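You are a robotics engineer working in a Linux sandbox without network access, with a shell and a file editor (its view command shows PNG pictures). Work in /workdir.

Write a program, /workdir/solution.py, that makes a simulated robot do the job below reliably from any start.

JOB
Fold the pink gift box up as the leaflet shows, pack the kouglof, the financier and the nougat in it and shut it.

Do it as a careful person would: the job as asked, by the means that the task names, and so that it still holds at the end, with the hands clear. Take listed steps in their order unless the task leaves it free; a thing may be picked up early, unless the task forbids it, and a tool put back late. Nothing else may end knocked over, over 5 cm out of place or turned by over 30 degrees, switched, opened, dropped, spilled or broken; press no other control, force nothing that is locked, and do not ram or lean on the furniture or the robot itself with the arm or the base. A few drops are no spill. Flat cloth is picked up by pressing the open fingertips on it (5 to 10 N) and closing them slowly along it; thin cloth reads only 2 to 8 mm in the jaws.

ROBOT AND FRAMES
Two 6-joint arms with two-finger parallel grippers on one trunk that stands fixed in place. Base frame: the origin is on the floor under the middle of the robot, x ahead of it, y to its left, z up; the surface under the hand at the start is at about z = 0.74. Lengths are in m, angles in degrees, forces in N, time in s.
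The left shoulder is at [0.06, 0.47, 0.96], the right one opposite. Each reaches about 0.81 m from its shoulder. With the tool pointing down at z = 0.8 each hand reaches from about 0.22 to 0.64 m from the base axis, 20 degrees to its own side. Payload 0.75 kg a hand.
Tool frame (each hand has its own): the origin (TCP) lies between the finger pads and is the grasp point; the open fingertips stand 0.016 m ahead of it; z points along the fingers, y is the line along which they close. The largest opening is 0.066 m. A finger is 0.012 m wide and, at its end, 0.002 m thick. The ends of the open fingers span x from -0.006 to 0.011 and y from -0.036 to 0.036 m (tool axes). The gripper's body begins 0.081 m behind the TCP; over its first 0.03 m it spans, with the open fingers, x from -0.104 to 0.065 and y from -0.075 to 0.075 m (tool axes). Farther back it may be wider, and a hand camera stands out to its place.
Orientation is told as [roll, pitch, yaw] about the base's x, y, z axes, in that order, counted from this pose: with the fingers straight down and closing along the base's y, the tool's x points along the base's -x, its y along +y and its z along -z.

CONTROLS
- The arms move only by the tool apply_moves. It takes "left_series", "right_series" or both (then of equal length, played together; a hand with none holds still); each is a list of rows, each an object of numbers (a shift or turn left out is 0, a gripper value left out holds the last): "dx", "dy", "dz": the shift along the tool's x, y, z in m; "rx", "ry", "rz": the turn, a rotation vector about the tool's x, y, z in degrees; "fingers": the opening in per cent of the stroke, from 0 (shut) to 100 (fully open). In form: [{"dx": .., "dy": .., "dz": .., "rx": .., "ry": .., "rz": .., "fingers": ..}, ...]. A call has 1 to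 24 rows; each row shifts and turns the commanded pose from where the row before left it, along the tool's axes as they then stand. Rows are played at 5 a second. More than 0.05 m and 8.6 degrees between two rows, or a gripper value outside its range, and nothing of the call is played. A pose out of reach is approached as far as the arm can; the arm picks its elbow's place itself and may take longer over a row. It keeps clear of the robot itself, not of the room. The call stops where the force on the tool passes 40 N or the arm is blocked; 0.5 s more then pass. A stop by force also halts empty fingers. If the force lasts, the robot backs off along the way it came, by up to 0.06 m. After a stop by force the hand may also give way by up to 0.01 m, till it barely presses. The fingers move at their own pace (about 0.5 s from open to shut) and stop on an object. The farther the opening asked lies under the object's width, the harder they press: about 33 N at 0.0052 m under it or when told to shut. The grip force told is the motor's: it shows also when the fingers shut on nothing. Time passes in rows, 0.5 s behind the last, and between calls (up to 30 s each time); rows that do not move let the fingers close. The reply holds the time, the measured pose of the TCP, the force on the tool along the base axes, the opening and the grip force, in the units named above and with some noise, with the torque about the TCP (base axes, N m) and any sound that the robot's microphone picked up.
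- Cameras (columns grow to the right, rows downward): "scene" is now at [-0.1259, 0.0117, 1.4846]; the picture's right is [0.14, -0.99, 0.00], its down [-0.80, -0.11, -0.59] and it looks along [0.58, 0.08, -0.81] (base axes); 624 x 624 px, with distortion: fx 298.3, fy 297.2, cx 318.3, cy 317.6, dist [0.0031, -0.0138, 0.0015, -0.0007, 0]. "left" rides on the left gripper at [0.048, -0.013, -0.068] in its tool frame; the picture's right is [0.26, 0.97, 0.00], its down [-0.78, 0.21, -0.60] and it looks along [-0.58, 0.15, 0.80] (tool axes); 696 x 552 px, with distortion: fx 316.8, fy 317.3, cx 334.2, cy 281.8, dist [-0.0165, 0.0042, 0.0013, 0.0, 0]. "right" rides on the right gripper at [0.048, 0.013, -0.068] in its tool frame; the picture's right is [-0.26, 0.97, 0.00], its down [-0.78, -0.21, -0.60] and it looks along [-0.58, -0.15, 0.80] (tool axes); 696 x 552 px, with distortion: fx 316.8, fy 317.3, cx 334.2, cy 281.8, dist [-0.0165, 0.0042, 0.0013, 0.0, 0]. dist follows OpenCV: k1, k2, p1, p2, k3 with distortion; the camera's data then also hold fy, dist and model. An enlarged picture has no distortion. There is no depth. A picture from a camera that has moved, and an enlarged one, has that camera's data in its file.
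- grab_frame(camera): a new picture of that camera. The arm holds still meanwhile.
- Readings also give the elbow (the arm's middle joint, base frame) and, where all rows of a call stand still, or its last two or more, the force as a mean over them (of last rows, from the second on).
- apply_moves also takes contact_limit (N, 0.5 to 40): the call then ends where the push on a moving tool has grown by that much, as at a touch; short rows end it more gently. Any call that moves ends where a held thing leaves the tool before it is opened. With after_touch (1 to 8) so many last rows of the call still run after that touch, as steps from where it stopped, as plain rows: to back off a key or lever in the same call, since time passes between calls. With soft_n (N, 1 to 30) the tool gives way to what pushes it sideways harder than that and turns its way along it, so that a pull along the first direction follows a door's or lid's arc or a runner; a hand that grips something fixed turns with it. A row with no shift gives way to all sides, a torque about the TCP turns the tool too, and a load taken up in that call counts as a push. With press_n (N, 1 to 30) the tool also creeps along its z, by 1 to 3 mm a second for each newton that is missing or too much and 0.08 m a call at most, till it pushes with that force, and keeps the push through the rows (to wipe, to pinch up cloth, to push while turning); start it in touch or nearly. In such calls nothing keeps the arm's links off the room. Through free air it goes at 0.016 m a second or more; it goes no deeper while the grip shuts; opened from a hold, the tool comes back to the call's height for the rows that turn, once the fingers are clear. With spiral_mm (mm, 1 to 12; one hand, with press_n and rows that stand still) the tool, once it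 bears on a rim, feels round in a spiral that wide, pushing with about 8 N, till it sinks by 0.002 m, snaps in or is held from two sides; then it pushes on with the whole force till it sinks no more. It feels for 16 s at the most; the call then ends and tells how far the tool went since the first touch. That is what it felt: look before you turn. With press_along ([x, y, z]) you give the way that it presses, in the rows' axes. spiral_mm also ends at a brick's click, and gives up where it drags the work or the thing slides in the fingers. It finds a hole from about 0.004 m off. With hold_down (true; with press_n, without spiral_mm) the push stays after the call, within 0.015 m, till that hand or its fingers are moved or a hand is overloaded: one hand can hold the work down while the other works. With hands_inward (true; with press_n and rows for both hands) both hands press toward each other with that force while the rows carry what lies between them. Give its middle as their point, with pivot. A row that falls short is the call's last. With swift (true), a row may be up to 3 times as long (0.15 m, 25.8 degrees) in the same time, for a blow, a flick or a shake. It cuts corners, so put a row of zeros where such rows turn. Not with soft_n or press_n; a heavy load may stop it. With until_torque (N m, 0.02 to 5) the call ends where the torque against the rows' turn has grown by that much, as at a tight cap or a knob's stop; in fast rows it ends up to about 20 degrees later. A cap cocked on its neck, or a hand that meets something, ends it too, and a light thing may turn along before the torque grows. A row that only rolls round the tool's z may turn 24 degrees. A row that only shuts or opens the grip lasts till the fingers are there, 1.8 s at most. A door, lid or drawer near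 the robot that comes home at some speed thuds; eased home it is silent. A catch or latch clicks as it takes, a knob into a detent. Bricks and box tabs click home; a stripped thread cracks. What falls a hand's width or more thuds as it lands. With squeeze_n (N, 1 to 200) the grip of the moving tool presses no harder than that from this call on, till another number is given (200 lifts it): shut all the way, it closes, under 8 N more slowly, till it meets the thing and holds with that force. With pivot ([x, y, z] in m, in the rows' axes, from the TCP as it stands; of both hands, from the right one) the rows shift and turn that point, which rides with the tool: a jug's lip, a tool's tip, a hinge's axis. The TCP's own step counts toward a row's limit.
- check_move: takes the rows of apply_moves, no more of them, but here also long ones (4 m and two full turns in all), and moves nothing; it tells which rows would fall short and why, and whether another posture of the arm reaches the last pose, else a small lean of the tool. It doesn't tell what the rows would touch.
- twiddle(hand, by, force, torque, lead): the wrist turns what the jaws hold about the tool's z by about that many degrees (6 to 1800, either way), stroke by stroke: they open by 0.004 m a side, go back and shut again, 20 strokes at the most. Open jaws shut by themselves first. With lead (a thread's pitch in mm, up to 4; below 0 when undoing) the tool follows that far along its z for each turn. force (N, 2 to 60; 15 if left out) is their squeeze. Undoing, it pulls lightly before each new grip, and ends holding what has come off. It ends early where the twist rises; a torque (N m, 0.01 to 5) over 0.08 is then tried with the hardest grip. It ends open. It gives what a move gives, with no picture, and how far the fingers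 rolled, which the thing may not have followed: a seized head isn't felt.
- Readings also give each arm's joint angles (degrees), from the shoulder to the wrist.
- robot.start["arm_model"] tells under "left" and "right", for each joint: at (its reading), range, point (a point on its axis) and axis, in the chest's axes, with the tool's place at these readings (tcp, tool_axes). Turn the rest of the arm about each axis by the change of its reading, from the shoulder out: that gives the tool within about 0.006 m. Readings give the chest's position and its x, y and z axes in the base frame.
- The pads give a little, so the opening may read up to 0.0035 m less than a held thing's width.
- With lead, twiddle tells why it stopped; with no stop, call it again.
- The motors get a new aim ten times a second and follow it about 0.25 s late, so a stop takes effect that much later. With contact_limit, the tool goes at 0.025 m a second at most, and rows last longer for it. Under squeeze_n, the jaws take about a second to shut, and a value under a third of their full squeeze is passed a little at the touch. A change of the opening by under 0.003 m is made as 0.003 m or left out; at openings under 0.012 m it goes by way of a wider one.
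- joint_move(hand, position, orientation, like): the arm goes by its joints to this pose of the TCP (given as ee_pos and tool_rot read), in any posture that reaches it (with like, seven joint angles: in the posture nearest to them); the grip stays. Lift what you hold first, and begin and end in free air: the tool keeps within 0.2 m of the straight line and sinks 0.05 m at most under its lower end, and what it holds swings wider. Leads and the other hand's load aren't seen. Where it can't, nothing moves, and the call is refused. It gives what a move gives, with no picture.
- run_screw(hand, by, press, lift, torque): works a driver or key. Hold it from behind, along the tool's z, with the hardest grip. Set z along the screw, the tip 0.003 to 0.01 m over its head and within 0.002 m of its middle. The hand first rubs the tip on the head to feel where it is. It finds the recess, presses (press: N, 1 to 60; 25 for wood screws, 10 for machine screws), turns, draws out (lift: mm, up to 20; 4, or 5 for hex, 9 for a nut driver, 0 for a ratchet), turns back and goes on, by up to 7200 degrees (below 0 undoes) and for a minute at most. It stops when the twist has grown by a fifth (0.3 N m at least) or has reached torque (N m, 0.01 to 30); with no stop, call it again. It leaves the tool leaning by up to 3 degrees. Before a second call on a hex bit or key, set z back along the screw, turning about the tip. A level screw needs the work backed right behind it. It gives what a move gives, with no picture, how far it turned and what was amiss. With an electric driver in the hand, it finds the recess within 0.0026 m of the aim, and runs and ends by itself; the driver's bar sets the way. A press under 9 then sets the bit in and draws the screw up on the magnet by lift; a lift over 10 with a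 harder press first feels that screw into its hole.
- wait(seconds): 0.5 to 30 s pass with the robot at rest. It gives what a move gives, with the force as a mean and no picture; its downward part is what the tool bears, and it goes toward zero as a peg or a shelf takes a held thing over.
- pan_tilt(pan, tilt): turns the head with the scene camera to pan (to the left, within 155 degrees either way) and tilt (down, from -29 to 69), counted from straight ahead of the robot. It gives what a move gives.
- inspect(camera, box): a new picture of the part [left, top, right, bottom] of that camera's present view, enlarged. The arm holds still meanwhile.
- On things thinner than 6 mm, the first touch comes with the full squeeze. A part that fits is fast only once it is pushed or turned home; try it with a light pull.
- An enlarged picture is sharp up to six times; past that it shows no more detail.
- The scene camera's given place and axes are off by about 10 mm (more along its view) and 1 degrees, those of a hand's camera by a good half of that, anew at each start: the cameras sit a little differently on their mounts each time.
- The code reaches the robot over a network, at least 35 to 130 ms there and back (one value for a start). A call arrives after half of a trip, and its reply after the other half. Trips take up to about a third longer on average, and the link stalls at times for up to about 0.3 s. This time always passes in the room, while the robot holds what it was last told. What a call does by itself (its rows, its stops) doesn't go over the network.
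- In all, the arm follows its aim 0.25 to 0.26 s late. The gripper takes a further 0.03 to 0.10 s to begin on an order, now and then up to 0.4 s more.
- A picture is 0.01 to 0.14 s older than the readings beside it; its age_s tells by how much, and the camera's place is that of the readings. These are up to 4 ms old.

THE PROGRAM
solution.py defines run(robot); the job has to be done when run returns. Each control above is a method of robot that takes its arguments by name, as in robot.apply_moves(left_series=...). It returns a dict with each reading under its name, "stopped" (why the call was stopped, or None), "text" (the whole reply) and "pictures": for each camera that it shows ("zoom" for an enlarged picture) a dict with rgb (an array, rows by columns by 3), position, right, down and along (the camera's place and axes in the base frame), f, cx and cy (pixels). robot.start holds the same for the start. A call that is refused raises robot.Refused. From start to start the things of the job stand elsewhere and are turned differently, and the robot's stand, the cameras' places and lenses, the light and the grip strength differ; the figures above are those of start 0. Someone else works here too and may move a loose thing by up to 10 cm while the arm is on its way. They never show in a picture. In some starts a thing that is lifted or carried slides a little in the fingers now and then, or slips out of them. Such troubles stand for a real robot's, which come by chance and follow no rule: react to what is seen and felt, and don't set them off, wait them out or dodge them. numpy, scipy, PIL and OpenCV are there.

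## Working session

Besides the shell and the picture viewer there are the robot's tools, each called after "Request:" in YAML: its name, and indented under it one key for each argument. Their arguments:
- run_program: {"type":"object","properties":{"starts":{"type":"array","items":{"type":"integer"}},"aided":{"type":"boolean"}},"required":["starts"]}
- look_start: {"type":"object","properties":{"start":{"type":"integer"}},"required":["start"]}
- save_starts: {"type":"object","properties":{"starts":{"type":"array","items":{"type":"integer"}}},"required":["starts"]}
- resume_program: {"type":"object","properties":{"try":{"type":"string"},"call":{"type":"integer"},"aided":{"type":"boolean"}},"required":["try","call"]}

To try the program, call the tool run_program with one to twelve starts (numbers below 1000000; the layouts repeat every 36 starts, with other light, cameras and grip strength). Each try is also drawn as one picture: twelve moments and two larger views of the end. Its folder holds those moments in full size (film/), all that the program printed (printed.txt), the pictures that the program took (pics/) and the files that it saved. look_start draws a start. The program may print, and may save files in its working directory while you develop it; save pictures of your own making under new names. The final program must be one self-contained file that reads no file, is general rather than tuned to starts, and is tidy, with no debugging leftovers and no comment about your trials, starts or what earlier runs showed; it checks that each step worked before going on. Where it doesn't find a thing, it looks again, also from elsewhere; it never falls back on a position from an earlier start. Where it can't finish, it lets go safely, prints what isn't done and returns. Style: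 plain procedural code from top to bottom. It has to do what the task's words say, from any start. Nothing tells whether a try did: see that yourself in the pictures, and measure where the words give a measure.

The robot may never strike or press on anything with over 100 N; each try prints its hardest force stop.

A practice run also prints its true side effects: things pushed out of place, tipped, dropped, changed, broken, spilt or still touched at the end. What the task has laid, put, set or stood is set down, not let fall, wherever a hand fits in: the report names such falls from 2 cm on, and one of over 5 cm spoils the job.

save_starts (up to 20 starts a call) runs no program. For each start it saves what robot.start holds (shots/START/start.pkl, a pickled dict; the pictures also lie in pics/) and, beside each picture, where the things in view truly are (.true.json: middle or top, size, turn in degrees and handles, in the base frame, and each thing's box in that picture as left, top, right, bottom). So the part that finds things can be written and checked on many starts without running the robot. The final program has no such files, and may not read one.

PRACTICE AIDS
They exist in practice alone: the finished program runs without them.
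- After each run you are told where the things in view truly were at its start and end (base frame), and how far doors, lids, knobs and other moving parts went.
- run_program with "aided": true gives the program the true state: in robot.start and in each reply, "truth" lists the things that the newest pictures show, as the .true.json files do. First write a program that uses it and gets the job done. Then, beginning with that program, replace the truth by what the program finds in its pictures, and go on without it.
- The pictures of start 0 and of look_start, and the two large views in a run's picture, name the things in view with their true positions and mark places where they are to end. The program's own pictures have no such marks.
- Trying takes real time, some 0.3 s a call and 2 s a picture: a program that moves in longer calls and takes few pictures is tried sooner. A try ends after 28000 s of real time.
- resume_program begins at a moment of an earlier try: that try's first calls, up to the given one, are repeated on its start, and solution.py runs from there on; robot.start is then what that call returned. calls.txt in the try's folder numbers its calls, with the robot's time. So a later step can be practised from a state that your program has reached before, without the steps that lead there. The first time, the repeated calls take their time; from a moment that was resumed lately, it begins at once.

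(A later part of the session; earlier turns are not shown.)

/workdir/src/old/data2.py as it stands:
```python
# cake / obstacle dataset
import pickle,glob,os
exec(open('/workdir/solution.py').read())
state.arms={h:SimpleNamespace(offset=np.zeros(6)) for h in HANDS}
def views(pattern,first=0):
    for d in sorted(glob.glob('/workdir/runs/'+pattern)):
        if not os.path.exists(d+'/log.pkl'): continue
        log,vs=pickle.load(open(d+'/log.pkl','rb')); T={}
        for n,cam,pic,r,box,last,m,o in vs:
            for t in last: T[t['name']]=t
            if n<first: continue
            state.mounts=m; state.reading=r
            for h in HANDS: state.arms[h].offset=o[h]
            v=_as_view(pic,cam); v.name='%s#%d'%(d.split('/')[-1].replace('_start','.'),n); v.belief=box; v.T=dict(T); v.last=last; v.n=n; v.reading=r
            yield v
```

```bash
cd /workdir/src; cat g_job.py dbg.py mk.sh ex.sh t.sh; cat /tmp/lg.py; cat vw.py
```

```text
# ---------------------------------------------------------------- the job

def withdraw():
    """After a mishap: let go of whatever the fingers pinch, and back both hands out."""
    state.carrying = False
    for hand in sorted(HANDS, key=lambda hand: hand in state.holds):
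        start = here(hand)
        if hand in state.holds or start.pose[0][2] > TABLE + 230:
            continue
        start.opening = max(start.opening, min(OPEN, gap(hand) + 10) if gap(hand) > 0.8 else 0)
        for way_out in (backed(start, 70, 15), backed(start, 30, 60), backed(start, 50)):
            try:
                move(hand, start, start, way_out, step=10, squeeze_n=200)
                break
            except Trouble:
                start = here(hand)
    clear_hands()


def keep_place():
    """Bring the box to the place chosen for the present work, unless it is there or its lid is down."""
    for _ in range(3):
        walled = state.box["front"] > 60
        if state.station is None or state.box["lid"] > 35 or spread_of(state.station - place()) < (20 if walled else 33):
            return
        if walled:
            carry(state.station)
        elif state.box["back"] > 15:
            slide(state.station, {"right": [(150, 0), (135, -20), (85, -20)], "left": [(-85, 0), (-30, -5)]})
        else:
            slide(state.station, {"right": [(150, 0), (125, 75), (85, -20), (70, 130)], "left": [(-60, 60), (-85, 0), (-60, 130)]})


def work_at(wish, weights=(2, 1, 12), brink=65):
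    """Choose the box's place for the next steps, as near to a wished one as there is room."""
    state.station = station(vec(max(wish[0], min(state.front_edge + brink, 400)), *wish[1:]), weights, brink)


def achieve(what, done, step, hinges=None, tries=3):
    """Repeat a step until its result shows.  `hinges` gives the ranges of those that a mishap may leave anywhere."""
    for _ in range(tries):
        if done():
            return
        try:
            keep_place()
            step()
        except Trouble as trouble:
            print("While %s: %s." % (what, trouble))
            withdraw()
            look(hinges)
    if not done():
        raise Trouble(what + " did not work")


def bent(name, angle):
    return lambda: state.box[name] > angle


def get_ready():
    """Calibrate both hands and survey the table."""
    calibrate("left")
    survey_table()
    state.front_edge = min(c[:, 0].min() for c in corners(state.box))
    if np.hypot(*(at(150, 0, 0) - shoulder("right"))[:2]) > 660 or at(150, 0, 0)[0] < 240:
        goal = station(vec(310, 180, state.box["yaw"]), (1, 1, 50))
        achieve("drawing the blank nearer", lambda: np.hypot(*(goal - place())[:2]) < 30, lambda: slide(goal, {"left": [(0, 35)]}))
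    calibrate("right")


def raise_back():
    def hold_floor():
        hold("right", 85, -20, 25, (-15, 0, -30), (46, 40), (-90,))

    def tip_flap():
        hold_floor()
        tip_up("left", "flap", ("back", -20, 180), 157.5, 51.8)

    def lift():
        achieve("tipping the flap up", bent("flap", 11), tip_flap, {"flap": (0, 36)}, 5)
        hold_floor()
        lift_lid()

    def overfold():
        hold_floor()
        overfold_back()

    state.station = station(vec(np.clip(state.leaflet - 295, 275, 310), 205, -62), (2, 1, 15))
    hinges = {"back": (0, 100), "lid": (-45, 90), "flap": (-25, 36)}
    achieve("lifting the lid", bent("back", 28), lift, hinges)
    achieve("folding the back wall", bent("back", 76), overfold, hinges)


def raise_front():
    def hold_floor():
        hold("right", 135, 5, 27, (-15, 0, -30), (30, 36, 42, 47), (-90,))

    def fold():
        hold_floor()
        fold_front()

    state.station = station(vec(380, 160, -107), (4, 1, 4))
    for name, frame, *how in (("right inner", ("right outer", -28, -90, 16), 65, 55.8),
                              ("left inner", ("left outer", -28, -90, 16), 65, 55.8),
                              ("front", ("front", -95, 180, 16), 0, 57.3, 36)):
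        achieve("tipping the %s wall up" % name, bent(name, 11), lambda: tip_up("left", name, frame, *how), {name: (0, 36)}, 5)
    achieve("folding the front wall", bent("front", 76), fold, {"front": (0, 100)})


def raise_strip(hand):
    """Turn both ears of one side in and bend that side's strip up."""
    def held(step, *how):
        if hand == "right":
            # The fingers stand right behind the front wall, which would else give way before its ear does.
            hold("left", -30, -36, 25, (180,), (8, 14, 20), (0,), ignore=["front"])
        else:
            hold("right", 30, 0, 25, (0, -45, -90), (8, 14, 20, 26), (180, 0, -90, 90))
        step(hand, *how)

    for wall in ("front", "back"):
        name = "%s %s ear" % (hand, wall)
        achieve("folding the " + name, bent(name, 66), lambda: held(fold_ear, wall), {name: (-30, 105)})
    achieve("raising the %s side" % hand, bent(hand + " outer", 22), lambda: held(raise_side),
            {hand + " outer": (0, 60), hand + " inner": (0, 70)})


def hold_beside(hand):
    """Hold the box so that this hand can work at its side wall."""
    if hand == "right":
        hold("left", -65, -10, 22, (-135, -90, 180), (14, 8, 20), (0, 45, 90, -45))
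    else:
        hold("right", 50, -5, 22, (0, -25, -45), (8, 14, 20), (90, 180, -90))


def lock_side(hand):
    """Roll a side wall over the ears until its tab clicks into the floor."""
    def lock():
        if not closed():
            for wall, least in (("front", 81), ("back", 84)):
                if hand == "right" and state.box[wall] < least:
                    side = "right" if state.box["right inner"] < 55 else "left"
                    hold_beside(side)
                    square_wall(side, wall)
            hold_beside(hand)
            crease_top(hand)
        hold_beside(hand)
        roll_over(hand)
        if closed():
            click_home(hand)

    clicks, closed = state.clicks, bent(hand + " outer", 80)
    achieve("locking the %s wall" % hand, lambda: state.clicks > clicks and closed(), lock,
            {hand + " outer": (20, 92), hand + " top": (0, 100), hand + " inner": (20, 120)}, 4)


def fold_wing(hand):
    def fold():
        if hand == "right":
            hold("left", -20, -8, 22, (-135, 180, -90), (8, 14, 0), (180, 90, 0, -90))
        else:
            hold_beside(hand)
        if state.box[hand + " wing"] < 25:
            bend_wing(hand)
        pinch_wing(hand)

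    achieve("folding the %s wing" % hand, bent(hand + " wing", 84), fold, {hand + " wing": (0, 125)})


def pack_cakes():
    def packed():
        clear_hands()
        return all([inside_box(find_cake(name).foot) for name in CAKES])

    def pack_the_rest():
        for name in CAKES:
            if not inside_box(state.cakes[name].foot):
                pack(name)

    state.cakes, obstacles, state.obstacles = {}, state.obstacles, state.fixtures
    achieve("packing the cakes", packed, pack_the_rest, tries=6)
    state.obstacles = obstacles


def shut_box():
    def shut():
        hold_wall()
        achieve("bending the flap", bent("flap", 36), lambda: (hold_wall(), bend_flap("left")), hinges)
        hold_wall()
        shut_lid()

    hinges = {"lid": (-50, 93), "flap": (0, 100)}
    achieve("shutting the lid", bent("lid", 80), shut, hinges)
    press_lid()


def run(robot):
    try:
        begin(robot)
        get_ready()
        raise_back()
        raise_front()
        work_at((365, 140, -93))
        raise_strip("right")
        work_at((330, 110, -81))
        lock_side("right")
        work_at((330, 110, -97))
        raise_strip("left")
        lock_side("left")
        fold_wing("left")
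        fold_wing("right")
        work_at((315, 50, -42), (1.5, 1.5, 1.5), 35)
        pack_cakes()
        work_at((335, 110, -85))
        shut_box()
    except Trouble as trouble:
        print("The job is not done: %s." % trouble)
        withdraw()


# ---- development aids
import pickle, base64, zlib, time, traceback, inspect as _inspect
np.set_printoptions(linewidth=200, suppress=True, precision=1)
D = SimpleNamespace(n=0, log=[], views=[], truth={}, last=[], t0=time.time(), shown={}, off=None, stack=[], trace=set(), cheat=False, lines=[], part=0, dry=False, tb=None)
def say(*a): D.lines.append('%4d %s' % (D.n, ' '.join(map(str, a))))
_print = print
def print(*a): say('PRINT', *a); _print('#%d' % D.n, *a)
_call = call
def call(name, **arguments):
    r = _call(name, **arguments); D.n += 1
    if r.get('pictures'):
        D.last = r.get('truth', [])
        for t in D.last: D.truth[t['name'].replace('pink gift box ', '')] = t
    if name == 'apply_moves':
        D.log.append((D.n, list(D.stack), [k[:-7] for k in arguments if k.endswith('_series')], {h: (a.command, a.aim, a.push, a.way.copy(), a.sag.copy(), a.offset.copy(), a.opening) for h, a in state.arms.items()},
                      {k: v for k, v in r.items() if k not in ('pictures', 'truth', 'text')}))
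    for l in r['text'].split('\n'):
        if 'heard' in l: say('   ', l[:120])
    if r.get('stopped'): say('    STOP', r['stopped'][:160])
    return r
_as_view = as_view
def as_view(picture, camera):
    p = {**picture, 'rgb': cv2.imencode('.jpg', picture['rgb'][..., ::-1], [cv2.IMWRITE_JPEG_QUALITY, 96, cv2.IMWRITE_JPEG_SAMPLING_FACTOR, cv2.IMWRITE_JPEG_SAMPLING_FACTOR_444])[1]}
    D.views.append((D.n, camera, p, {k: x for k, x in state.reading.items() if k not in ('pictures', 'truth', 'text')}, dict(getattr(state, 'box', {})), D.last, dict(state.mounts), {h: a.offset for h, a in state.arms.items()}))
    return _as_view(picture, camera)
def dump():
    pickle.dump((D.log, D.views), open('log%02d.pkl' % D.part, 'wb')); D.part += 1; D.log, D.views = [], []
    open('trace.txt', 'w').write('\n'.join(D.lines) + '\n')
def mark(name):
    s = {k: v for k, v in vars(state).items() if k not in ('robot', 'reading', 'shots')}
    if 'overview' in s: s['overview'] = SimpleNamespace(**{**vars(s['overview']), 'rgb': np.zeros((624, 1, 1), 'u1'), 'colours': None})
    open('mark_%s.txt' % name, 'w').write(base64.b64encode(zlib.compress(pickle.dumps((D.n, s, D.off, name)))).decode())
    say('MARK', name, 'call', D.n, 'clock', state.reading.get('clock'), 'real %.0f' % (time.time() - D.t0))
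def restore(robot):
    D.n, s, D.off, name = pickle.loads(zlib.decompress(base64.b64decode(RESUME)))
    vars(state).update(s); state.robot = robot; state.shots = []; state.reading = robot.start
    if 'left_ee_pos' not in robot.start: call('wait', seconds=0.5)
    return name
NAMES = {'front wall': 'front', 'back wall': 'back', 'tuck flap': 'flap'}
for _s in ('left', 'right'): NAMES.update({_s + ' outer wall': _s + ' outer', _s + ' wall top': _s + ' top', _s + ' inner wall': _s + ' inner', _s + ' lid wing': _s + ' wing'})
def truth_box(last=None, box=None):
    b = dict(box if box is not None else state.box); last = D.last if last is None else last
    for t in last:
        n = t['name'].replace('pink gift box ', '')
        if n == 'pink gift box': b['x'], b['y'], b['yaw'], b['tilt'] = t['centre'][0] * 1000, t['centre'][1] * 1000, t['yaw'], t['tilt']
        if 'now' in t and NAMES.get(n, n) in PANELS: b[NAMES.get(n, n)] = t['now']
    return b
def abbr(h): return ''.join(w[0] for w in h.split()) if ' ' in h else h
def short(b):
    ch = [h for h in HINGES if abs(D.shown.get(h, 0) - b[h]) > 2.5]; D.shown.update({h: b[h] for h in ch})
    return '(%.0f %.0f %.0f%s) ' % (b['x'], b['y'], b['yaw'], ' tilt %s' % b['tilt'] if b.get('tilt') else '') + ' '.join('%s %.0f' % (abbr(h), b[h]) for h in ch)
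def tips():
    B = turn(Z, state.box['yaw']); out = []
    for h, a in state.arms.items():
        if a.aim[0][2] < TABLE + 230:
            p = actual(h)[0]; f = lambda v: '%.0f %.0f %.0f' % tuple(B.T @ v)
            out.append('%s[%s e %s F %s g%.0f]' % (h[0], f(p - at(0, 0, 0)), f(p - a.aim[0]), f(force(h)), gap(h)))
    return ' '.join(out)
def peek(tag):
    if D.truth: close_up(np.vstack(corners(state.box)), 40); D.tb = truth_box(box=D.tb)
    say('   ', tag, short(D.tb) if D.truth else '', tips())
_look = look
def look(loose=None, *alt):
    _look(loose, *alt); b = state.box
    if not D.truth: return say('    look', short(b), 'q %.2f' % state.support)
    t = D.tb = truth_box(box=D.tb)
    if D.off is None: D.off = place() - place(t)
    e = place() - place(t) - D.off
    fresh = truth_box(box={})
    bad = [h for h in HINGES if h in fresh and abs(b[h] - t[h]) > (5 if h in (loose or ()) else 9)]
    if loose or bad or spread_of(e) > 7 or state.support < 0.7:
        say('    look', short(t), '| q %.2f' % state.support, 'E %s' % e if spread_of(e) > 7 else '', *['%s %.0f!%.0f' % (abbr(h), b[h], t[h]) for h in bad])
    if D.cheat:
        b.update({h: t[h] for h in bad if abs(b[h] - t[h]) > 10})
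        if spread_of(e) > 18: b.update(zip(('x', 'y', 'yaw'), place(t) + D.off))
MN = ['q1', 'q2', 'q3', 'q4', 'q5', 'q6', 'plat', 'table', 'things', 'other', 'box']
def note(hand, what, keys, cloud, tips, limit):
    m = np.min([margins(hand, k, cloud, tips) for k in keys], axis=0)
    bad = ' '.join('%s %.0f' % (n, v) for n, v in zip(MN, m) if v < limit)
    if bad: say('    plan', hand[0], what, '|', bad)
_easiest = easiest
def easiest(hand, plan, *choices, **o):
    best = _easiest(hand, plan, *choices, **o); keys = plan(*best); cloud = box_points(o.get('folds'), o.get('ignore', ()))
    note(hand, str(best).replace(' ', ''), keys[:2] if o.get('moving') else keys, cloud, 22, 5)
    if o.get('moving'): note(hand, 'moving', keys[2:], None, 22, 5)
    return best
_play = play
def play(paths, **o):
    caller = _inspect.stack(0)[1].function
    if caller == 'travel':
        for h, rows in paths.items(): note(h, 'travel', rows, box_points(), 0, -1)
    _play(paths, **o)
    if caller == 'move' and D.stack and D.stack[-1] in D.trace and _inspect.stack(0)[2].function == D.stack[-1]: (wall(next(iter(paths)), 'L') if D.stack[-1] in ('crease_top', 'roll_over', 'click_home') else 0, D.stack[-1] in ('crease_top', 'roll_over', 'click_home')) [1] or peek('L%d' % (_inspect.stack(0)[2].lineno - globals()['_' + D.stack[-1]].__code__.co_firstlineno))
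_rest = rest
def rest(seconds): _rest(seconds); D.dry or peek('peak')
def wrapped(name):
    f = globals()['_' + name] = globals()[name]
    def g(*a, **k):
        D.dry or D.stack or mark('c%d' % D.n) or D.lines.pop()
        say('  ' * len(D.stack) + name, *[np.round(x) if isinstance(x, np.ndarray) else x for x in a[:3] if isinstance(x, (str, int, np.ndarray))]); D.stack.append(name)
        try: return f(*a, **k)
        finally: D.stack.pop()
    globals()[name] = g
for _n in 'calibrate slide carry tip_up lift_lid overfold_back fold_front fold_ear raise_side square_wall crease_top roll_over click_home bend_wing pinch_wing bend_flap pack shut_lid press_lid withdraw'.split(): wrapped(_n)
_press = press
def press(hand, *a): _press(hand, *a); say('    pressed', tips())
_grip = grip
def grip(hand, n): _grip(hand, n); say('    grip', tips())
_find_cake = find_cake
def find_cake(name):
    c = _find_cake(name); t = D.truth.get(name)
    say('    cake', name, 'q %.2f' % c.quality, np.round(c.foot[:2]), c.yaw, t and (t['centre'], t['yaw'], t['tilt'])); return c
STAGES = [l.strip() for l in SOURCE_RUN.split('\n')]
def run(robot):
    try:
        first = 0
        if RESUME: restore(robot); first = state.stage
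        if EXP:
            try: exec(EXP, globals())
            finally: _print('\n'.join(l[5:] for l in D.lines if 'MARK' not in l)[-QUIET:])
            return
        for i in range(first, min(len(STAGES), LAST)):
            state.stage, state.robot = i, robot
            if i: say('==', i, STAGES[i]); D.dry or (mark('s%d' % i), dump())
            exec(STAGES[i], globals(), {'robot': robot})
        print('END', state.reading.get('clock'), 'real %.0f' % (time.time() - D.t0))
    except Trouble as trouble:
        print('NOT DONE stage', state.stage, trouble); D.dry or withdraw()
    except Exception:
        print(traceback.format_exc()[-700:])
    finally: D.dry or (mark('end'), dump())
LAST, EXP, QUIET = 99, None, 1
def wall(hand, tag=''):
    close_up(np.vstack(corners(state.box)), 40); t = D.tb = truth_box(box=D.tb); o, p, i = [t[hand + n] for n in (' outer', ' top', ' inner')]
    say(tag, '%.1f %.1f %.1f' % (o, p, i), 'tab %.1f %.1f' % tuple(chain_point((58.1, o), (6.9, p), (58.3, i)) * (-1, 1) + (0, 1.5)), 'ears %.0f %.0f' % (t[hand + ' front ear'], t[hand + ' back ear']), re.search(hand[0] + r'\[.*?\]|$', tips())[0])
#!/bin/bash
# mk.sh [-f] | [-r RUNDIR MARK] [python statements]
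cd /workdir/src
P="a_base.py b_see.py bz_things.py c_cal.py cy_station.py cz_room.py d_ops.py e_fold.py f_pack.py g_job.py"
if [ "$1" = "-f" ]; then cat $P > ../solution.py; python3 -m py_compile ../solution.py; exit; fi
R="RESUME = None"
if [ "$1" = "-r" ]; then d=$(ls -d /workdir/runs/$2* | head -1); R="RESUME = '$(cat $d/mark_$3.txt)'"; grep "MARK $3 " $d/trace.txt; shift 3; fi
{ cat $P; echo; echo "SOURCE_RUN = '''$(sed -n '/^def run(robot)/,/except Trouble/p' g_job.py | sed '1,2d;$d')'''"; cat dbg.py; echo "$R"; echo "$@"; } > ../solution.py
python3 -m py_compile ../solution.py
#!/bin/bash
# ex.sh RUN MARK file [statements]
cd /workdir/src; ./mk.sh -r $1 $2 "EXP=r'''$(cat $3)'''; $4"; echo "${2#c}"
#!/bin/bash
# t.sh RUN from to [width]
grep -v MARK /workdir/runs/$1/trace.txt | awk -v a=$2 -v b=$3 '$1>=a && $1<=b' | sed 's/  */ /g; s/stopped in row \([0-9]*\).*limit at/row \1/; s/(the readings.*//; s/; the commanded.*//' | cut -c1-${4:-150}
import sys,os,pickle,glob
os.chdir('/tmp'); exec(open('/workdir/solution.py').read())
run_,a,b,h=sys.argv[1],int(sys.argv[2]),int(sys.argv[3]),sys.argv[4]
box=None
L=[];V=[]
for f in sorted(glob.glob('/workdir/runs/%s/log*.pkl'%run_)):
    l,v=pickle.load(open(f,'rb')); L+=l; V+=[(x[0],x[4]) for x in v]
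for n,stack,hands,arms,r in L:
    if a<=n<=b and h in hands:
        state.reading=r; cmd,aim,push,way,sag,off,op=arms[h]; state.arms={h:SimpleNamespace(offset=off)}
        state.box=[x for m,x in V if m>=n][0]; B=turn(Z,state.box['yaw']); p,ax=actual(h); f=lambda v:'%.1f %.1f %.1f'%tuple(B.T@v)
        _print(n,stack[-1:] and stack[-1][:7],'at',f(p-at(0,0,0)),'e',f(p-aim[0]),'rot',f(rotation_vector(ax@aim[1].T)),'F',f(force(h)),'M %.0f %.0f'%tuple(1000*B.T@r[h+'_moment'])[:2],'g %.1f/%.0f'%(gap(h),op),'sag',np.round(sag,1))
# vw.py RUN first stop [model]: logged pictures side by side -> /tmp/o.png
import sys
exec(open('/workdir/src/data2.py').read())
out=[]
for v in views(sys.argv[1],int(sys.argv[2]),int(sys.argv[3])):
    im=np.ascontiguousarray(v.raw)
    if len(sys.argv)>4:
        for c in corners(v.belief): cv2.polylines(im,[np.round(project(v,c)).astype(np.int32)],True,(0,0,255),1)
    im=cv2.resize(im,(int(480*im.shape[1]/im.shape[0]),480),interpolation=cv2.INTER_AREA); cv2.putText(im,str(v.n),(5,20),0,0.7,(255,255,0),2); out.append(im)
out=out[:6]
if len(out)>3: out=[cv2.resize(o,(480,480)) for o in out]+[np.zeros((480,480,3),'u1')]*(6-len(out)); im=np.vstack([np.hstack(out[:3]),np.hstack(out[3:])])
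else: im=np.hstack(out)
cv2.imwrite('/tmp/o.png',im[...,::-1])
```

```bash
cd /workdir/src; ./t.sh 080_start10 395 900 140
```

```text
 395 look (327 109 -81) rbe 83 ro 52 rt 52 | q 0.77 
 395 roll_over right
 402 L 89.0 83.0 78.2 tab 25.6 5.7 ears 90 90 r[96 -9 15 e 1 -2 2 F 7 -5 3 g26]
 404 L 89.9 71.0 109.1 tab 6.4 3.6 ears 90 90 r[104 -8 16 e -1 -1 2 F -0 -2 3 g8]
 405 heard: click
 406 L 89.6 82.6 97.8 tab 6.4 2.2 ears 89 89 r[105 -10 5 e 0 -4 -4 F -7 3 6 g9]
 408 L 89.5 82.3 96.9 tab 7.6 2.3 ears 89 89 r[123 -8 110 e 4 -1 -3 F -4 3 -1 g26]
 409 look (328 109 -81) front 88 back 88 rbe 89 ro 90 rt 82 ri 97 | q 0.80 
 409 click_home right
 416 look (328 109 -81) rt 87 ri 92 | q 0.78 
 416 == 8 work_at((330, 110, -97))
 416 == 9 raise_strip("left")
 416 carry [330. 110. -97.]
 428 grip l[-39 -50 33 e 1 2 1 F 1 1 0 g2]
 440 pressed r[34 -1 4 e 3 -1 0 F -2 2 24 g0]
 441 fold_ear left front
 448 peak (331 110 -96) lfe 146 l[-81 -27 21 e 0 -2 1 F -1 2 -3 g0] r[34 -1 4 e 3 -1 0 F -1 1 23 g0]
 451 look (331 110 -96) lfe 86 | q 0.78 
 451 fold_ear left back
 459 peak (331 110 -96) lbe 152 l[-79 30 28 e 2 4 6 F -2 -2 2 g0] r[34 -1 4 e 3 -1 0 F -1 1 24 g0]
 462 look (331 110 -96) lbe 90 | q 0.74 
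 462 raise_side left
 471 peak (331 110 -96) lo 65 lt 11 li 78 l[-90 -5 92 e 0 2 4 F -1 -3 2 g44] r[34 -1 4 e 4 -1 0 F -1 1 24 g0]
 474 look (331 110 -96) lt 1 li 44 | q 0.79 
 474 == 10 lock_side("left")
 487 pressed r[55 -7 4 e 5 -2 0 F 1 -1 21 g0]
 488 crease_top left
 502 peak (331 108 -96) lo 84 lt 95 li 9 l[-107 -6 60 e -3 1 -2 F -2 0 24 g0] r[55 -7 4 e 5 -2 0 F 1 -1 20 g0]
 504 look (331 109 -96) lt 55 li 30 | q 0.70 lt 43!55 li 42!30
 504 roll_over left
 504 plan l (-90,8,0) | box 2
 510 L 90.4 96.3 59.0 tab 31.2 5.7 ears 90 90 l[-97 2 20 e -2 9 7 F -10 -3 7 g27]
 512 L 88.9 83.9 82.3 tab 20.7 4.1 ears 89 89 l[-102 2 20 e 3 9 7 F -3 1 5 g19]
 514 L 88.9 83.4 83.1 tab 20.4 4.1 ears 89 89 l[-101 1 14 e 3 8 5 F 1 3 11 g20]
 516 L 88.9 55.8 48.6 tab 61.3 50.2 ears 86 89 l[-115 -3 117 e 3 3 5 F 2 2 -1 g26]
 519 look (331 108 -96) lo 89 li 49 | q 0.68 li 68!49
 519 crease_top left
 534 peak (334 110 -98) lbe 87 lo 61 lt 94 li 16 l[-128 -1 58 e -23 6 -4 F -7 -10 28 g0] r[53 -7 4 e 4 -1 -0 F -1 -0 18 g0]
 536 look (334 109 -98) lo 52 lt 56 li 42 | q 0.69 li 68!42
 536 roll_over left
 543 L 90.4 89.5 67.5 tab 29.7 5.8 ears 90 90 l[-96 -4 20 e -0 5 5 F -5 -2 5 g27]
 545 L 90.0 70.2 109.9 tab 6.4 3.6 ears 90 90 l[-105 -4 19 e 0 6 5 F -0 -1 4 g9]
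 546 heard: click
 547 L 90.0 82.2 98.2 tab 6.4 2.2 ears 90 90 l[-105 -4 17 e 0 6 7 F -3 -0 19 g9]
 549 L 89.6 82.3 97.0 tab 7.5 2.3 ears 90 90 l[-119 -6 116 e -0 3 3 F 2 3 -1 g26]
 550 look (334 108 -98) lfe 90 lbe 90 lo 90 lt 82 li 97 | q 0.73 
 550 click_home left
 558 look (334 108 -98) lt 95 li 84 | q 0.71 
 558 == 11 fold_wing("left")
 558 bend_wing left
 566 peak (334 108 -98) lw 84 l[-99 63 124 e -3 3 4 F -4 -3 -1 g8] r[56 -8 5 e 5 -1 0 F 0 -1 20 g0]
 568 look (334 108 -98) lw 46 | q 0.78 lt 86!95
 568 pinch_wing left
 576 peak (335 108 -99) lw 172 l[-71 76 117 e -6 5 2 F -5 -4 3 g6] r[56 -7 4 e 5 -1 -0 F 2 -0 21 g0]
 578 look (335 108 -99) back 91 lw 103 | q 0.79 lt 85!95
 578 == 12 fold_wing("right")
 583 look (335 107 -99) | q 0.84 lt 85!95
 585 look (335 107 -99) | q 0.83 lt 85!95
 590 pressed l[-23 -10 4 e -3 -3 0 F -2 -1 25 g0]
 591 look (335 107 -99) | q 0.76 lt 85!95
 591 bend_wing right
 591 plan r (80,35,1) | other 4
 597 peak (335 107 -99) rw 66 l[-23 -10 4 e -3 -2 0 F -1 -2 25 g0] r[103 55 117 e 3 0 -3 F 6 -2 -0 g8]
 599 look (335 107 -99) rw 35 | q 0.80 lt 85!95
 599 pinch_wing right
 608 peak (335 107 -98) rw 172 l[-24 -10 4 e -3 -2 0 F -1 -1 23 g0] r[68 73 115 e 3 3 -1 F 7 -3 3 g6]
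 610 look (335 107 -98) rw 103 | q 0.79 lt 85!95
 610 == 13 work_at((315, 50, -42), (1.5, 1.5, 1.5), 35)
 610 == 14 pack_cakes()
 615 cake financier q 0.94 [ 417. -256.] 63 ([0.42, -0.259, 0.753], 64.0, 0)
 616 cake kouglof q 0.79 [ 491. -290.] 0 ([0.492, -0.294, 0.755], 64.0, 0)
 617 cake nougat q 0.97 [ 347. -223.] 63 ([0.348, -0.224, 0.754], 64.0, 0)
 617 carry [315. 50. -42.]
 618 look (335 108 -98) | q 0.84 lt 85!95
 620 look (335 108 -98) | q 0.84 lt 85!95
 625 grip l[40 -53 31 e -0 -2 -1 F 2 1 -0 g2]
 629 look (315 48 -42) | q 0.87 lt 85!95
 629 pack financier
 641 grip r[284 -159 10 e -0 0 -1 F 1 -1 2 g27]
 647 STOP stopped in row 6 (right hand): the held thing left the tool
 647 PRINT While packing the cakes: a move was stopped: stopped in row 6 (right hand): the held thing left the tool
 647 withdraw
 651 look (316 47 -42) | q 0.87 lt 85!95
 654 cake financier q 0.98 [285. 91.] 57 ([0.287, 0.092, 0.752], -122.0, 0)
 655 cake kouglof q 0.79 [ 490. -290.] 0 ([0.492, -0.294, 0.755], 64.0, 0)
 656 cake nougat q 0.97 [ 347. -223.] 63 ([0.348, -0.224, 0.754], 64.0, 0)
 656 pack kouglof
 668 grip r[355 -135 10 e -1 -2 -1 F -1 -2 3 g45]
 679 pack nougat
 687 grip r[208 -182 10 e 1 1 -1 F -1 -4 3 g31]
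 701 cake financier q 0.97 [283. 90.] 57 ([0.286, 0.092, 0.752], -122.0, 0)
 702 cake kouglof q 0.71 [321. 59.] 0 ([0.324, 0.061, 0.754], -68.0, 0)
 703 cake nougat q 0.95 [362. 24.] 48 ([0.364, 0.024, 0.753], -132.0, 0)
 703 == 15 work_at((335, 110, -85))
 703 == 16 shut_box()
 703 carry [335. 110. -85.]
 704 look (316 47 -42) | q 0.86 lt 85!95
 706 look (316 47 -42) | q 0.80 lt 84!95
 711 grip l[41 -51 37 e 1 -0 5 F -4 2 -0 g2]
 715 look (336 110 -84) | q 0.83 lt 84!95
 716 look (336 110 -84) | q 0.84 lt 84!95
 722 pressed r[103 -17 65 e 3 -2 -0 F 1 -2 21 g0]
 723 look (336 110 -84) rfe 90 | q 0.85 lt 84!95
 723 bend_flap left
 729 L16 (336 110 -84) lid -30 flap 26 l[10 109 159 e 0 1 3 F 2 1 4 g10] r[103 -17 65 e 3 -2 -0 F 1 -2 20 g0]
 730 STOP stopped in row 4 (left hand): the held thing left the tool
 731 STOP stopped in row 5 (left hand): the held thing left the tool
 733 L17 (346 112 -86) flap 82 l[13 114 148 e 3 4 13 F 1 1 7 g8] r[108 -17 59 e 8 -1 -7 F 1 -2 15 g0]
 735 peak (346 112 -86) l[13 114 148 e 3 4 13 F 1 1 7 g7] r[118 -21 38 e 17 -6 -27 F 0 0 1 g0]
 737 L19 (346 113 -86) lid -22 flap 45 l[-4 60 216 e 1 -0 3 F 3 1 0 g30] r[118 -21 38 e 18 -6 -28 F -0 -0 1 g0]
 738 look (346 113 -86) | q 0.90 lt 84!95
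 738 shut_lid
 745 L21 (382 123 -82) lid 65 flap 66 l[34 6 85 e -6 10 1 F 2 -1 3 g60] r[121 -28 35 e 19 -6 -30 F -0 -1 1 g0]
 747 L22 (364 119 -88) lid 81 flap 47 l[34 -22 69 e -6 -2 -4 F -4 -1 3 g60] r[122 -28 35 e 19 -6 -31 F 0 -0 1 g0]
 749 L23 (364 119 -88) l[35 -22 69 e -5 -2 -4 F -3 -0 3 g60] r[150 -19 124 e 2 1 -0 F -3 3 -3 g0]
 751 L25 (360 119 -89) lid 86 flap 39 l[34 -27 64 e -6 0 1 F -5 -1 13 g60] r[151 -20 124 e 2 1 -0 F -2 2 -2 g0]
 753 L26 (356 119 -89) lid 63 l[36 -28 100 e -4 -1 -2 F -0 0 -1 g60] r[151 -20 124 e 3 0 -0 F -3 2 -2 g0]
 756 look (357 121 -90) | q 0.98 flap 91!41 lt 84!95
 757 look (357 121 -90) | q 0.95 flap 91!41 lt 83!95
 759 look (357 121 -90) lid 50 | q 0.97 flap 90!41
 762 pressed r[101 -14 66 e 1 1 -0 F 0 1 20 g0]
 763 look (357 121 -90) | q 0.94 flap 90!41 lt 83!95
 763 shut_lid
 770 L21 (373 119 -97) back 87 lid 82 flap 43 rw 112 rt 95 ri 84 l[48 -1 81 e -2 3 -2 F 1 -4 2 g61] r[100 -16 65 e -0 -1 -1 F 1 -0 21 g0]
 772 L22 (373 119 -97) back 91 flap 40 rw 102 l[45 -19 68 e -5 1 -5 F -2 -2 2 g60] r[100 -16 65 e 0 -1 -0 F -1 0 20 g0]
 774 L23 (373 119 -97) l[45 -20 68 e -5 1 -5 F -3 -2 3 g60] r[145 -15 123 e -1 0 -2 F -3 2 -3 g0]
 776 L25 (373 119 -97) lid 86 l[45 -21 64 e -5 6 1 F -2 1 11 g60] r[145 -15 123 e -1 0 -2 F -3 2 -2 g0]
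 778 L26 (370 119 -97) lid 63 l[47 -24 102 e -3 4 -1 F -1 0 -1 g60] r[145 -15 123 e -1 0 -2 F -2 3 -2 g0]
 781 look (370 120 -97) | q 0.90 flap 92!40 lt 83!95
 781 press_lid
 783 look (370 120 -97) lid 51 | q 0.93 lid 91!51 flap 92!40 lt 83!95 rt 85!95
 792 PRINT NOT DONE stage 16 the left hand finds no hold
 792 withdraw
```

```bash
cd /workdir/src; grep -n "== " ../runs/080_start16/trace.txt | tail -3; ./t.sh 080_start16 330 900 140 | tail -42; ls ../runs/080_start10 ../runs/080_start10/film; nproc; free -g
```

```text
45: 295 == 5 raise_strip("right")
59: 356 == 6 work_at((330, 110, -81))
61: 356 == 7 lock_side("right")
 356 carry [344. 150. -81.]
 368 grip l[-39 -57 32 e 2 1 0 F 1 2 0 g2]
 372 look (342 155 -80) front 87 back 73 | q 0.81 front 77!87
 373 look (342 155 -80) | q 0.81 front 77!87
 375 look (342 155 -80) | q 0.79 front 77!87
 377 pressed l[-68 -13 4 e -3 -3 0 F 1 -4 26 g0]
 378 look (342 155 -80) | q 0.81 front 77!87
 378 square_wall right front
 378 plan r (0,-1) | q2 -1
 386 grip l[-68 -12 4 e -3 -3 0 F 1 -2 23 g0] r[103 -27 39 e 0 2 6 F 6 -4 4 g2]
 386 PRINT While locking the right wall: the right arm does not reach [339. 50. 765.].
 386 withdraw
 393 look (342 155 -80) | q 0.81 front 77!87
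 394 look (342 155 -80) | q 0.81 front 77!87
 396 look (342 155 -80) | q 0.79 front 77!87
 402 pressed l[-69 -13 4 e -5 -3 0 F -3 -2 25 g0]
 403 look (342 155 -80) | q 0.82 front 76!87
 403 square_wall right front
 403 plan r (0,-1) | q2 -1
 409 grip l[-70 -12 4 e -4 -3 0 F -3 -0 27 g0] r[103 -28 32 e 0 2 -2 F 4 -4 4 g2]
 409 PRINT While locking the right wall: the right arm does not reach [339. 51. 765.].
 409 withdraw
 416 look (341 156 -80) | q 0.81 
 424 pressed l[-68 -15 4 e -3 -5 0 F -4 -2 27 g0]
 425 square_wall right front
 425 plan r (0,-1) | q2 -1
 433 grip l[-68 -14 4 e -3 -5 0 F -3 -0 25 g0] r[102 -28 40 e -0 2 6 F 4 -3 3 g2]
 433 PRINT While locking the right wall: the right arm does not reach [339. 51. 765.].
 433 withdraw
 440 look (341 156 -80) | q 0.81 front 76!86
 441 look (341 156 -80) | q 0.81 front 76!86
 443 look (341 156 -80) | q 0.78 front 76!86
 446 pressed l[-69 -13 4 e -4 -3 0 F -3 -2 28 g0]
 447 look (341 156 -80) | q 0.81 front 77!86
 447 square_wall right front
 447 plan r (0,-1) | q2 -2
 455 grip l[-69 -13 4 e -4 -3 0 F -2 -1 26 g0] r[103 -32 34 e 0 -2 -0 F 2 -2 1 g2]
 455 PRINT While locking the right wall: the right arm does not reach [338. 51. 765.].
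 455 withdraw
 462 look (340 157 -80) front 82 | q 0.96 
 462 PRINT NOT DONE stage 7 locking the right wall did not work
 462 withdraw
../runs/080_start10:
calls.txt
film
film.png
log00.pkl
log01.pkl
log02.pkl
log03.pkl
log04.pkl
log05.pkl
log06.pkl
log07.pkl
log08.pkl
log09.pkl
log10.pkl
log11.pkl
log12.pkl
log13.pkl
log14.pkl
log15.pkl
log16.pkl
mark_c118.txt
mark_c131.txt
mark_c142.txt
mark_c176.txt
mark_c2.txt
mark_c204.txt
mark_c230.txt
mark_c24.txt
mark_c267.txt
mark_c279.txt
mark_c301.txt
mark_c312.txt
mark_c321.txt
mark_c333.txt
mark_c357.txt
mark_c367.txt
mark_c380.txt
mark_c395.txt
mark_c409.txt
mark_c416.txt
mark_c441.txt
mark_c45.txt
mark_c451.txt
mark_c462.txt
mark_c488.txt
mark_c504.txt
mark_c519.txt
mark_c536.txt
mark_c550.txt
mark_c558.txt
mark_c568.txt
mark_c591.txt
mark_c599.txt
mark_c617.txt
mark_c629.txt
mark_c647.txt
mark_c656.txt
mark_c679.txt
mark_c703.txt
mark_c723.txt
mark_c738.txt
mark_c763.txt
mark_c77.txt
mark_c781.txt
mark_c792.txt
mark_c92.txt
mark_end.txt
mark_s1.txt
mark_s10.txt
mark_s11.txt
mark_s12.txt
mark_s13.txt
mark_s14.txt
mark_s15.txt
mark_s16.txt
mark_s2.txt
mark_s3.txt
mark_s4.txt
mark_s5.txt
mark_s6.txt
mark_s7.txt
mark_s8.txt
mark_s9.txt
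pics
printed.txt
solution.py
trace.txt

../runs/080_start10/film:
00_0s.png
01_42s.png
02_83s.png
03_121s.png
04_193s.png
05_314s.png
06_492s.png
07_646s.png
08_804s.png
09_915s.png
10_1126s.png
11_1374s.png
2
               total        used        free      shared  buff/cache   available
Mem:               3           0           3           0           0           3
Swap:              0           0           0
```

```bash
cd /workdir/src; cat data2.py; python3 vw.py 080_start10 728 756; python3 /tmp/lg.py 080_start10 716 753 right | cut -c1-110;  python3 /tmp/lg.py 080_start10 724 753 left | cut -c1-110
```

```text
# logged pictures with truth
import pickle,glob,os
exec(open('/workdir/solution.py').read()); print=_print
state.arms={h:SimpleNamespace(offset=np.zeros(6)) for h in HANDS}
def views(pattern,first=0,stop=10**9):
    for d in sorted(glob.glob('/workdir/runs/'+pattern)):
        T={}; tb=None
        for f in sorted(glob.glob(d+'/log*.pkl')):
            for n,cam,pic,r,box,last,m,o in pickle.load(open(f,'rb'))[1]:
                for t in last: T[t['name']]=t
                if box: tb=truth_box(last,tb or box); tb.pop('tilt',0)
                if not first<=n<=stop: continue
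                if pic['rgb'].ndim<3: pic={**pic,'rgb':cv2.imdecode(pic['rgb'],1)[...,::-1]}
                state.mounts=m; state.reading=r
                for h in HANDS: state.arms[h].offset=o[h]
                v=_as_view(pic,cam); v.name='%s#%d'%(d.split('/')[-1].replace('_start','.'),n); v.belief=box; v.T=dict(T); v.last=last; v.n=n; v.reading=r; v.truth=tb; v.raw=pic['rgb']
                yield v
717 [] at 153.7 -16.1 128.2 e 0.1 -1.1 -0.6 rot -0.2 0.2 0.4 F 2.2 -1.8 0.2 M -30 3 g 0.0/0 sag [-0.1  0.   0.
719 [] at 98.4 -16.8 73.1 e -1.6 -1.8 -0.7 rot -0.1 0.3 0.4 F 1.9 -3.1 1.2 M -50 5 g 0.0/0 sag [-0.1  0.   0. 
720 [] at 99.5 -14.8 71.5 e -0.4 0.2 -2.3 rot -0.2 -0.3 -0.2 F -1.6 2.8 -2.3 M -17 32 g 0.0/0 sag [ 0.   0.3 -
721 [] at 100.5 -15.3 72.9 e 0.5 -0.3 -0.9 rot -0.2 -0.2 -0.2 F -3.3 2.6 -2.1 M -12 -19 g 0.0/0 sag [ 0.1  0.6
722 [] at 102.7 -16.6 65.5 e 2.7 -1.6 -0.3 rot 0.3 -0.2 0.3 F 1.1 -1.6 21.0 M -6 131 g 0.0/0 sag [ 0.1  0.6 -0
731 bend_fl at 105.4 -16.0 63.6 e 5.3 -0.9 -2.2 rot 0.8 -0.9 0.2 F 1.7 -1.5 0.6 M 0 0 g 0.0/0 sag [ 0.1  0.6 -
732 bend_fl at 107.8 -16.6 58.8 e 7.7 -1.5 -7.0 rot 0.5 -1.4 0.3 F 0.9 -1.9 15.2 M 12 109 g 0.0/0 sag [ 0.1  0
748 shut_li at 150.5 -19.5 124.0 e 2.2 0.8 -0.4 rot 0.1 -0.5 0.1 F -3.1 2.8 -2.6 M 61 16 g 0.0/0 sag [ 0.1  0.
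724 bend_fl at -5.8 105.0 232.0 e -0.3 0.4 5.7 rot 0.1 -0.4 0.2 F -2.7 -5.2 -2.2 M 3 30 g 44.0/44 sag [ 0.1  1
725 bend_fl at 9.5 89.5 178.5 e -0.5 1.8 7.6 rot 0.5 -0.5 0.3 F -0.0 0.7 1.1 M 10 89 g 44.0/44 sag [ 0.1  1.5 
726 bend_fl at 9.3 86.2 168.6 e -0.7 -1.5 -2.2 rot -0.2 0.2 -0.2 F -0.8 -0.2 2.2 M -20 2 g 44.0/44 sag [-0.1  
727 bend_fl at 10.5 87.5 170.4 e 0.5 -0.2 -0.5 rot 0.1 0.0 0.1 F -2.0 -1.3 -0.6 M -30 3 g 44.0/44 sag [-0.1  0
728 bend_fl at 10.4 109.4 158.6 e 0.4 0.9 2.8 rot -0.3 -0.3 0.5 F 1.9 0.8 3.5 M -248 127 g 9.9/8 sag [-0.1  0.
730 bend_fl at 11.3 114.6 151.0 e 1.3 4.3 16.2 rot -38.3 -1.0 0.5 F 1.4 -0.9 3.1 M -162 -103 g 8.5/8 sag [-0.1
731 bend_fl at 11.9 112.6 146.0 e 1.9 2.3 11.2 rot -17.2 -1.2 0.1 F -0.3 -0.8 3.4 M -101 91 g 7.8/8 sag [-0.1 
732 bend_fl at 12.7 114.2 147.9 e 2.7 3.9 13.1 rot 0.2 -1.7 0.6 F 1.1 1.0 6.9 M -93 161 g 7.6/8 sag [-0.1  0.7
736 bend_fl at -4.3 60.2 215.7 e 1.3 -0.3 2.9 rot -0.2 -1.3 0.4 F 3.0 0.9 0.5 M -5 -50 g 29.5/30 sag [-0.1  0.
739 shut_li at 27.9 87.6 238.1 e 1.7 -29.1 5.7 rot 14.6 -0.0 -26.6 F -3.4 -4.7 -1.2 M 20 -1 g 59.6/60 sag [-0.
740 shut_li at 29.1 116.2 238.6 e 2.9 -0.5 6.2 rot 0.1 -1.3 0.1 F -4.2 -4.1 -2.2 M 62 26 g 59.6/60 sag [-0.1  
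741 shut_li at 42.9 111.1 192.6 e 2.9 2.7 7.6 rot 0.2 -1.5 0.3 F 0.6 0.9 1.9 M -26 52 g 59.6/60 sag [-0.1  0.7
742 shut_li at 39.3 108.7 184.8 e -0.7 0.3 -0.2 rot 0.1 0.2 -0.1 F -0.9 -0.5 1.5 M 27 -42 g 59.5/60 sag [-0.4 
743 shut_li at 36.5 4.5 117.5 e -3.5 8.1 34.1 rot -7.1 0.3 0.1 F 2.6 0.7 3.1 M -170 2 g 60.1/60 sag [-0.4  0.5
744 shut_li at 33.5 6.2 84.8 e -6.5 9.8 1.4 rot 0.8 -0.0 0.8 F 2.0 -0.5 3.1 M 1 20 g 60.1/60 sag [-0.4  0.5 -0
746 shut_li at 34.4 -22.2 69.2 e -5.6 -1.8 -4.4 rot -0.0 0.9 -0.6 F -3.6 -0.7 3.2 M 140 -10 g 59.9/60 sag [-0.
750 shut_li at 34.3 -27.2 63.8 e -5.7 0.3 1.4 rot 0.2 0.5 -0.1 F -4.9 -0.8 12.9 M 374 44 g 59.6/60 sag [-0.4  
752 shut_li at 36.3 -28.4 100.4 e -3.7 -0.8 -2.0 rot 0.2 0.7 -0.3 F -0.2 0.3 -1.3 M -4 -50 g 59.5/60 sag [-0.4
```

View /tmp/o.png

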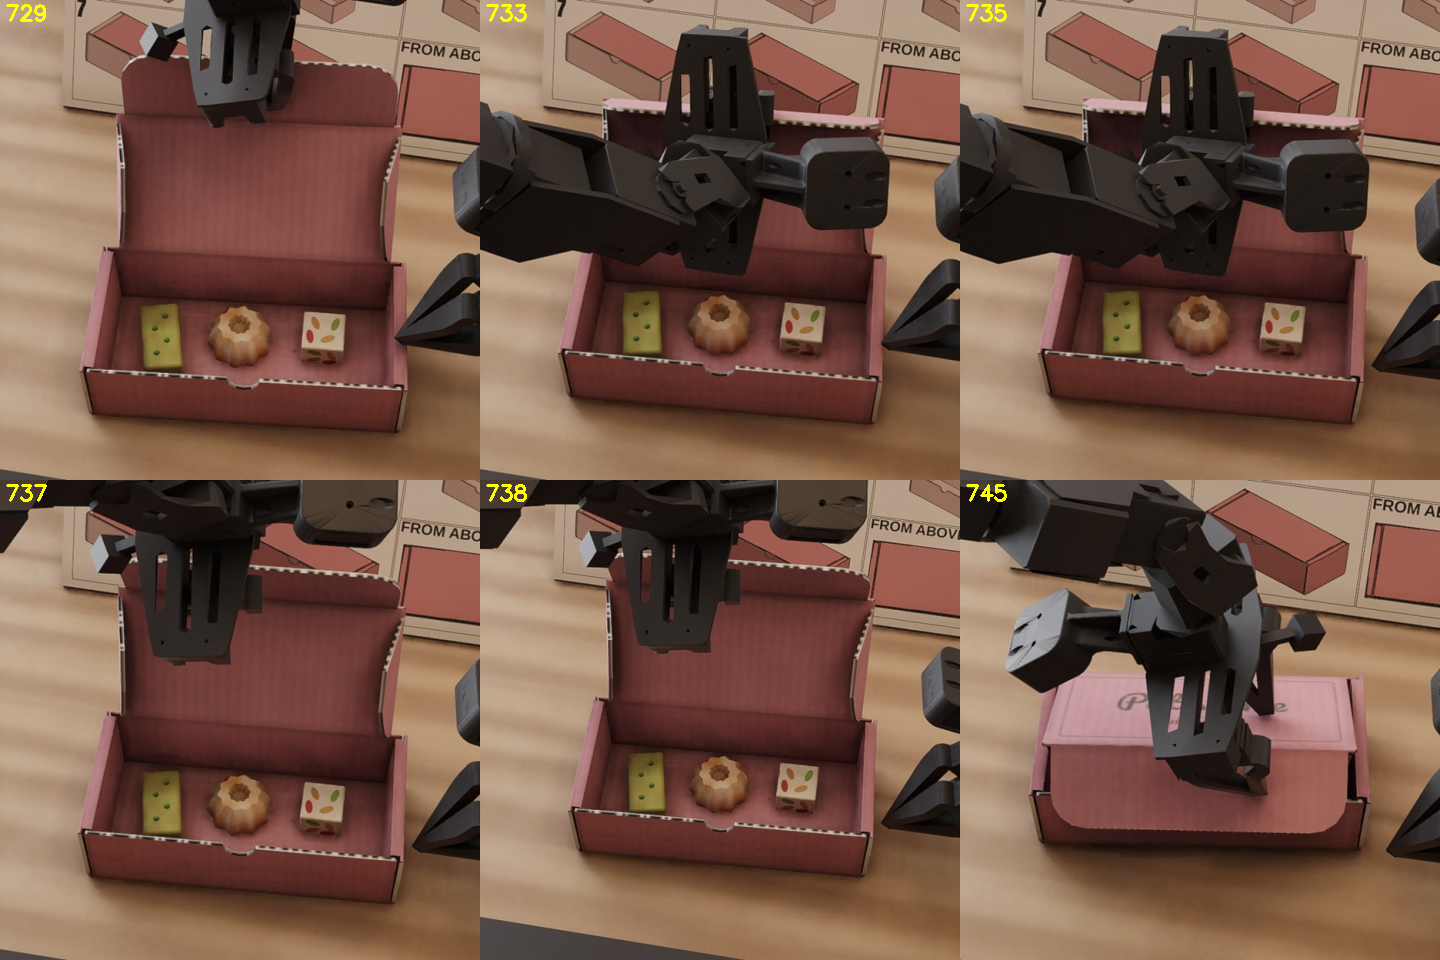

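```bash
cd /workdir/src; ./t.sh 080_start13 0 900 130 | grep -v "look (.*) | q 0.[89]" | sed -n '1,200p' | awk '$1>=330' | head -60
```

```text
 339 grip l[-41 -53 32 e -0 -1 0 F 1 3 -1 g2]
 343 look (350 208 -94) back 75 | q 0.87 E [-1.7 -6.1 -1.3]
 349 pressed l[-33 -41 4 e -3 -6 -0 F -1 -3 27 g0]
 350 look (347 209 -93) front 81 | q 0.93 E [-2.3 -6.2 -1.4]
 350 fold_ear right front
 359 peak (347 208 -93) front 76 rfe 156 l[-33 -37 4 e -3 -5 -0 F -2 -2 27 g0] r[77 -37 25 e -5 -9 1 F 5 -2 1 g0]
 362 look (347 208 -93) rfe 92 | q 0.94 E [-2.5 -5.1 -1.4]
 362 fold_ear right back
 371 peak (347 208 -93) rbe 143 l[-33 -37 4 e -3 -5 -0 F -2 -2 27 g0] r[82 36 32 e 0 6 5 F 2 -2 2 g0]
 374 look (347 208 -93) rbe 84 | q 0.96 E [-2. -5.7 -1.3]
 374 raise_side right
 384 peak (347 208 -93) ro 70 rt 11 ri 66 l[-33 -37 4 e -3 -5 -0 F -2 -2 28 g0] r[87 -5 95 e -3 2 6 F 4 -0 3 g45]
 387 look (347 208 -93) ro 34 rt 1 ri 40 | q 0.95 E [-1.8 -5.8 -1.3]
 387 == 6 work_at((330, 110, -81))
 387 == 7 lock_side("right")
 387 carry [337. 170. -81.]
 395 look (347 209 -93) | q 1.03 E [-2.3 -6.5 -1.2]
 400 grip l[-41 -61 33 e -1 -1 1 F 1 -0 0 g2]
 404 look (336 169 -82) front 89 | q 0.82 E [-1.4 -5.7 -0.5] front 76!89
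 407 look (336 169 -82) | q 0.79 E [-1.4 -5.8 -0.4] front 78!89
 409 pressed l[-70 -11 3 e -4 -2 -0 F -1 -2 25 g0]
 410 square_wall right front
 410 plan r (0,1) | q1 -30 q2 -200 q3 -208 q4 -35 q5 -204 q6 -28
 417 grip l[-69 -11 3 e -4 -2 -0 F -2 -1 27 g0] r[102 -26 37 e -2 3 3 F -1 0 4 g2]
 417 PRINT While locking the right wall: the right arm does not reach [326. 64. 767.].
 417 withdraw
 426 look (336 169 -82) | q 0.79 front 80!89
 435 pressed l[-70 -15 3 e -5 -5 -0 F -1 -3 23 g0]
 436 square_wall right front
 436 plan r (0,1) | q1 -30 q2 -200 q3 -208 q4 -35 q5 -204 q6 -28
 443 grip l[-70 -14 3 e -5 -5 -0 F -3 -3 26 g0] r[102 -26 38 e -2 2 5 F 0 -1 5 g2]
 443 PRINT While locking the right wall: the right arm does not reach [326. 64. 767.].
 443 withdraw
 457 pressed l[-70 -13 3 e -5 -3 -0 F -3 -1 24 g0]
 458 square_wall right front
 458 plan r (0,1) | q1 -30 q2 -200 q3 -208 q4 -35 q5 -204 q6 -28
 465 grip l[-70 -13 3 e -5 -3 -0 F -3 -1 24 g0] r[102 -23 36 e -2 4 5 F -2 1 4 g2]
 465 PRINT While locking the right wall: the right arm does not reach [326. 64. 767.].
 465 withdraw
 476 pressed l[-69 -13 3 e -4 -3 -0 F -3 -3 26 g0]
 477 square_wall right back
 477 plan r (30,-1) | box -6
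 483 grip l[-69 -13 4 e -4 -3 -0 F -1 -3 24 g0] r[108 33 33 e -1 1 -2 F 3 -3 0 g2]
 486 peak (335 168 -82) ro 20 l[-69 -13 4 e -4 -3 -0 F -2 -3 24 g0] r[108 22 26 e -1 1 1 F -3 9 8 g2]
 488 crease_top right
 501 STOP stopped in row 2 (right hand): the arm was blocked (hand on something outside)
 501 PRINT While locking the right wall: a move was stopped: stopped in row 2 (right hand): the arm was blocked (hand on something
 501 withdraw
 507 look (360 150 -70) back 85 | q 0.86 E [-2.2 -5. -1.1]
 507 PRINT NOT DONE stage 7 locking the right wall did not work
 507 withdraw
```

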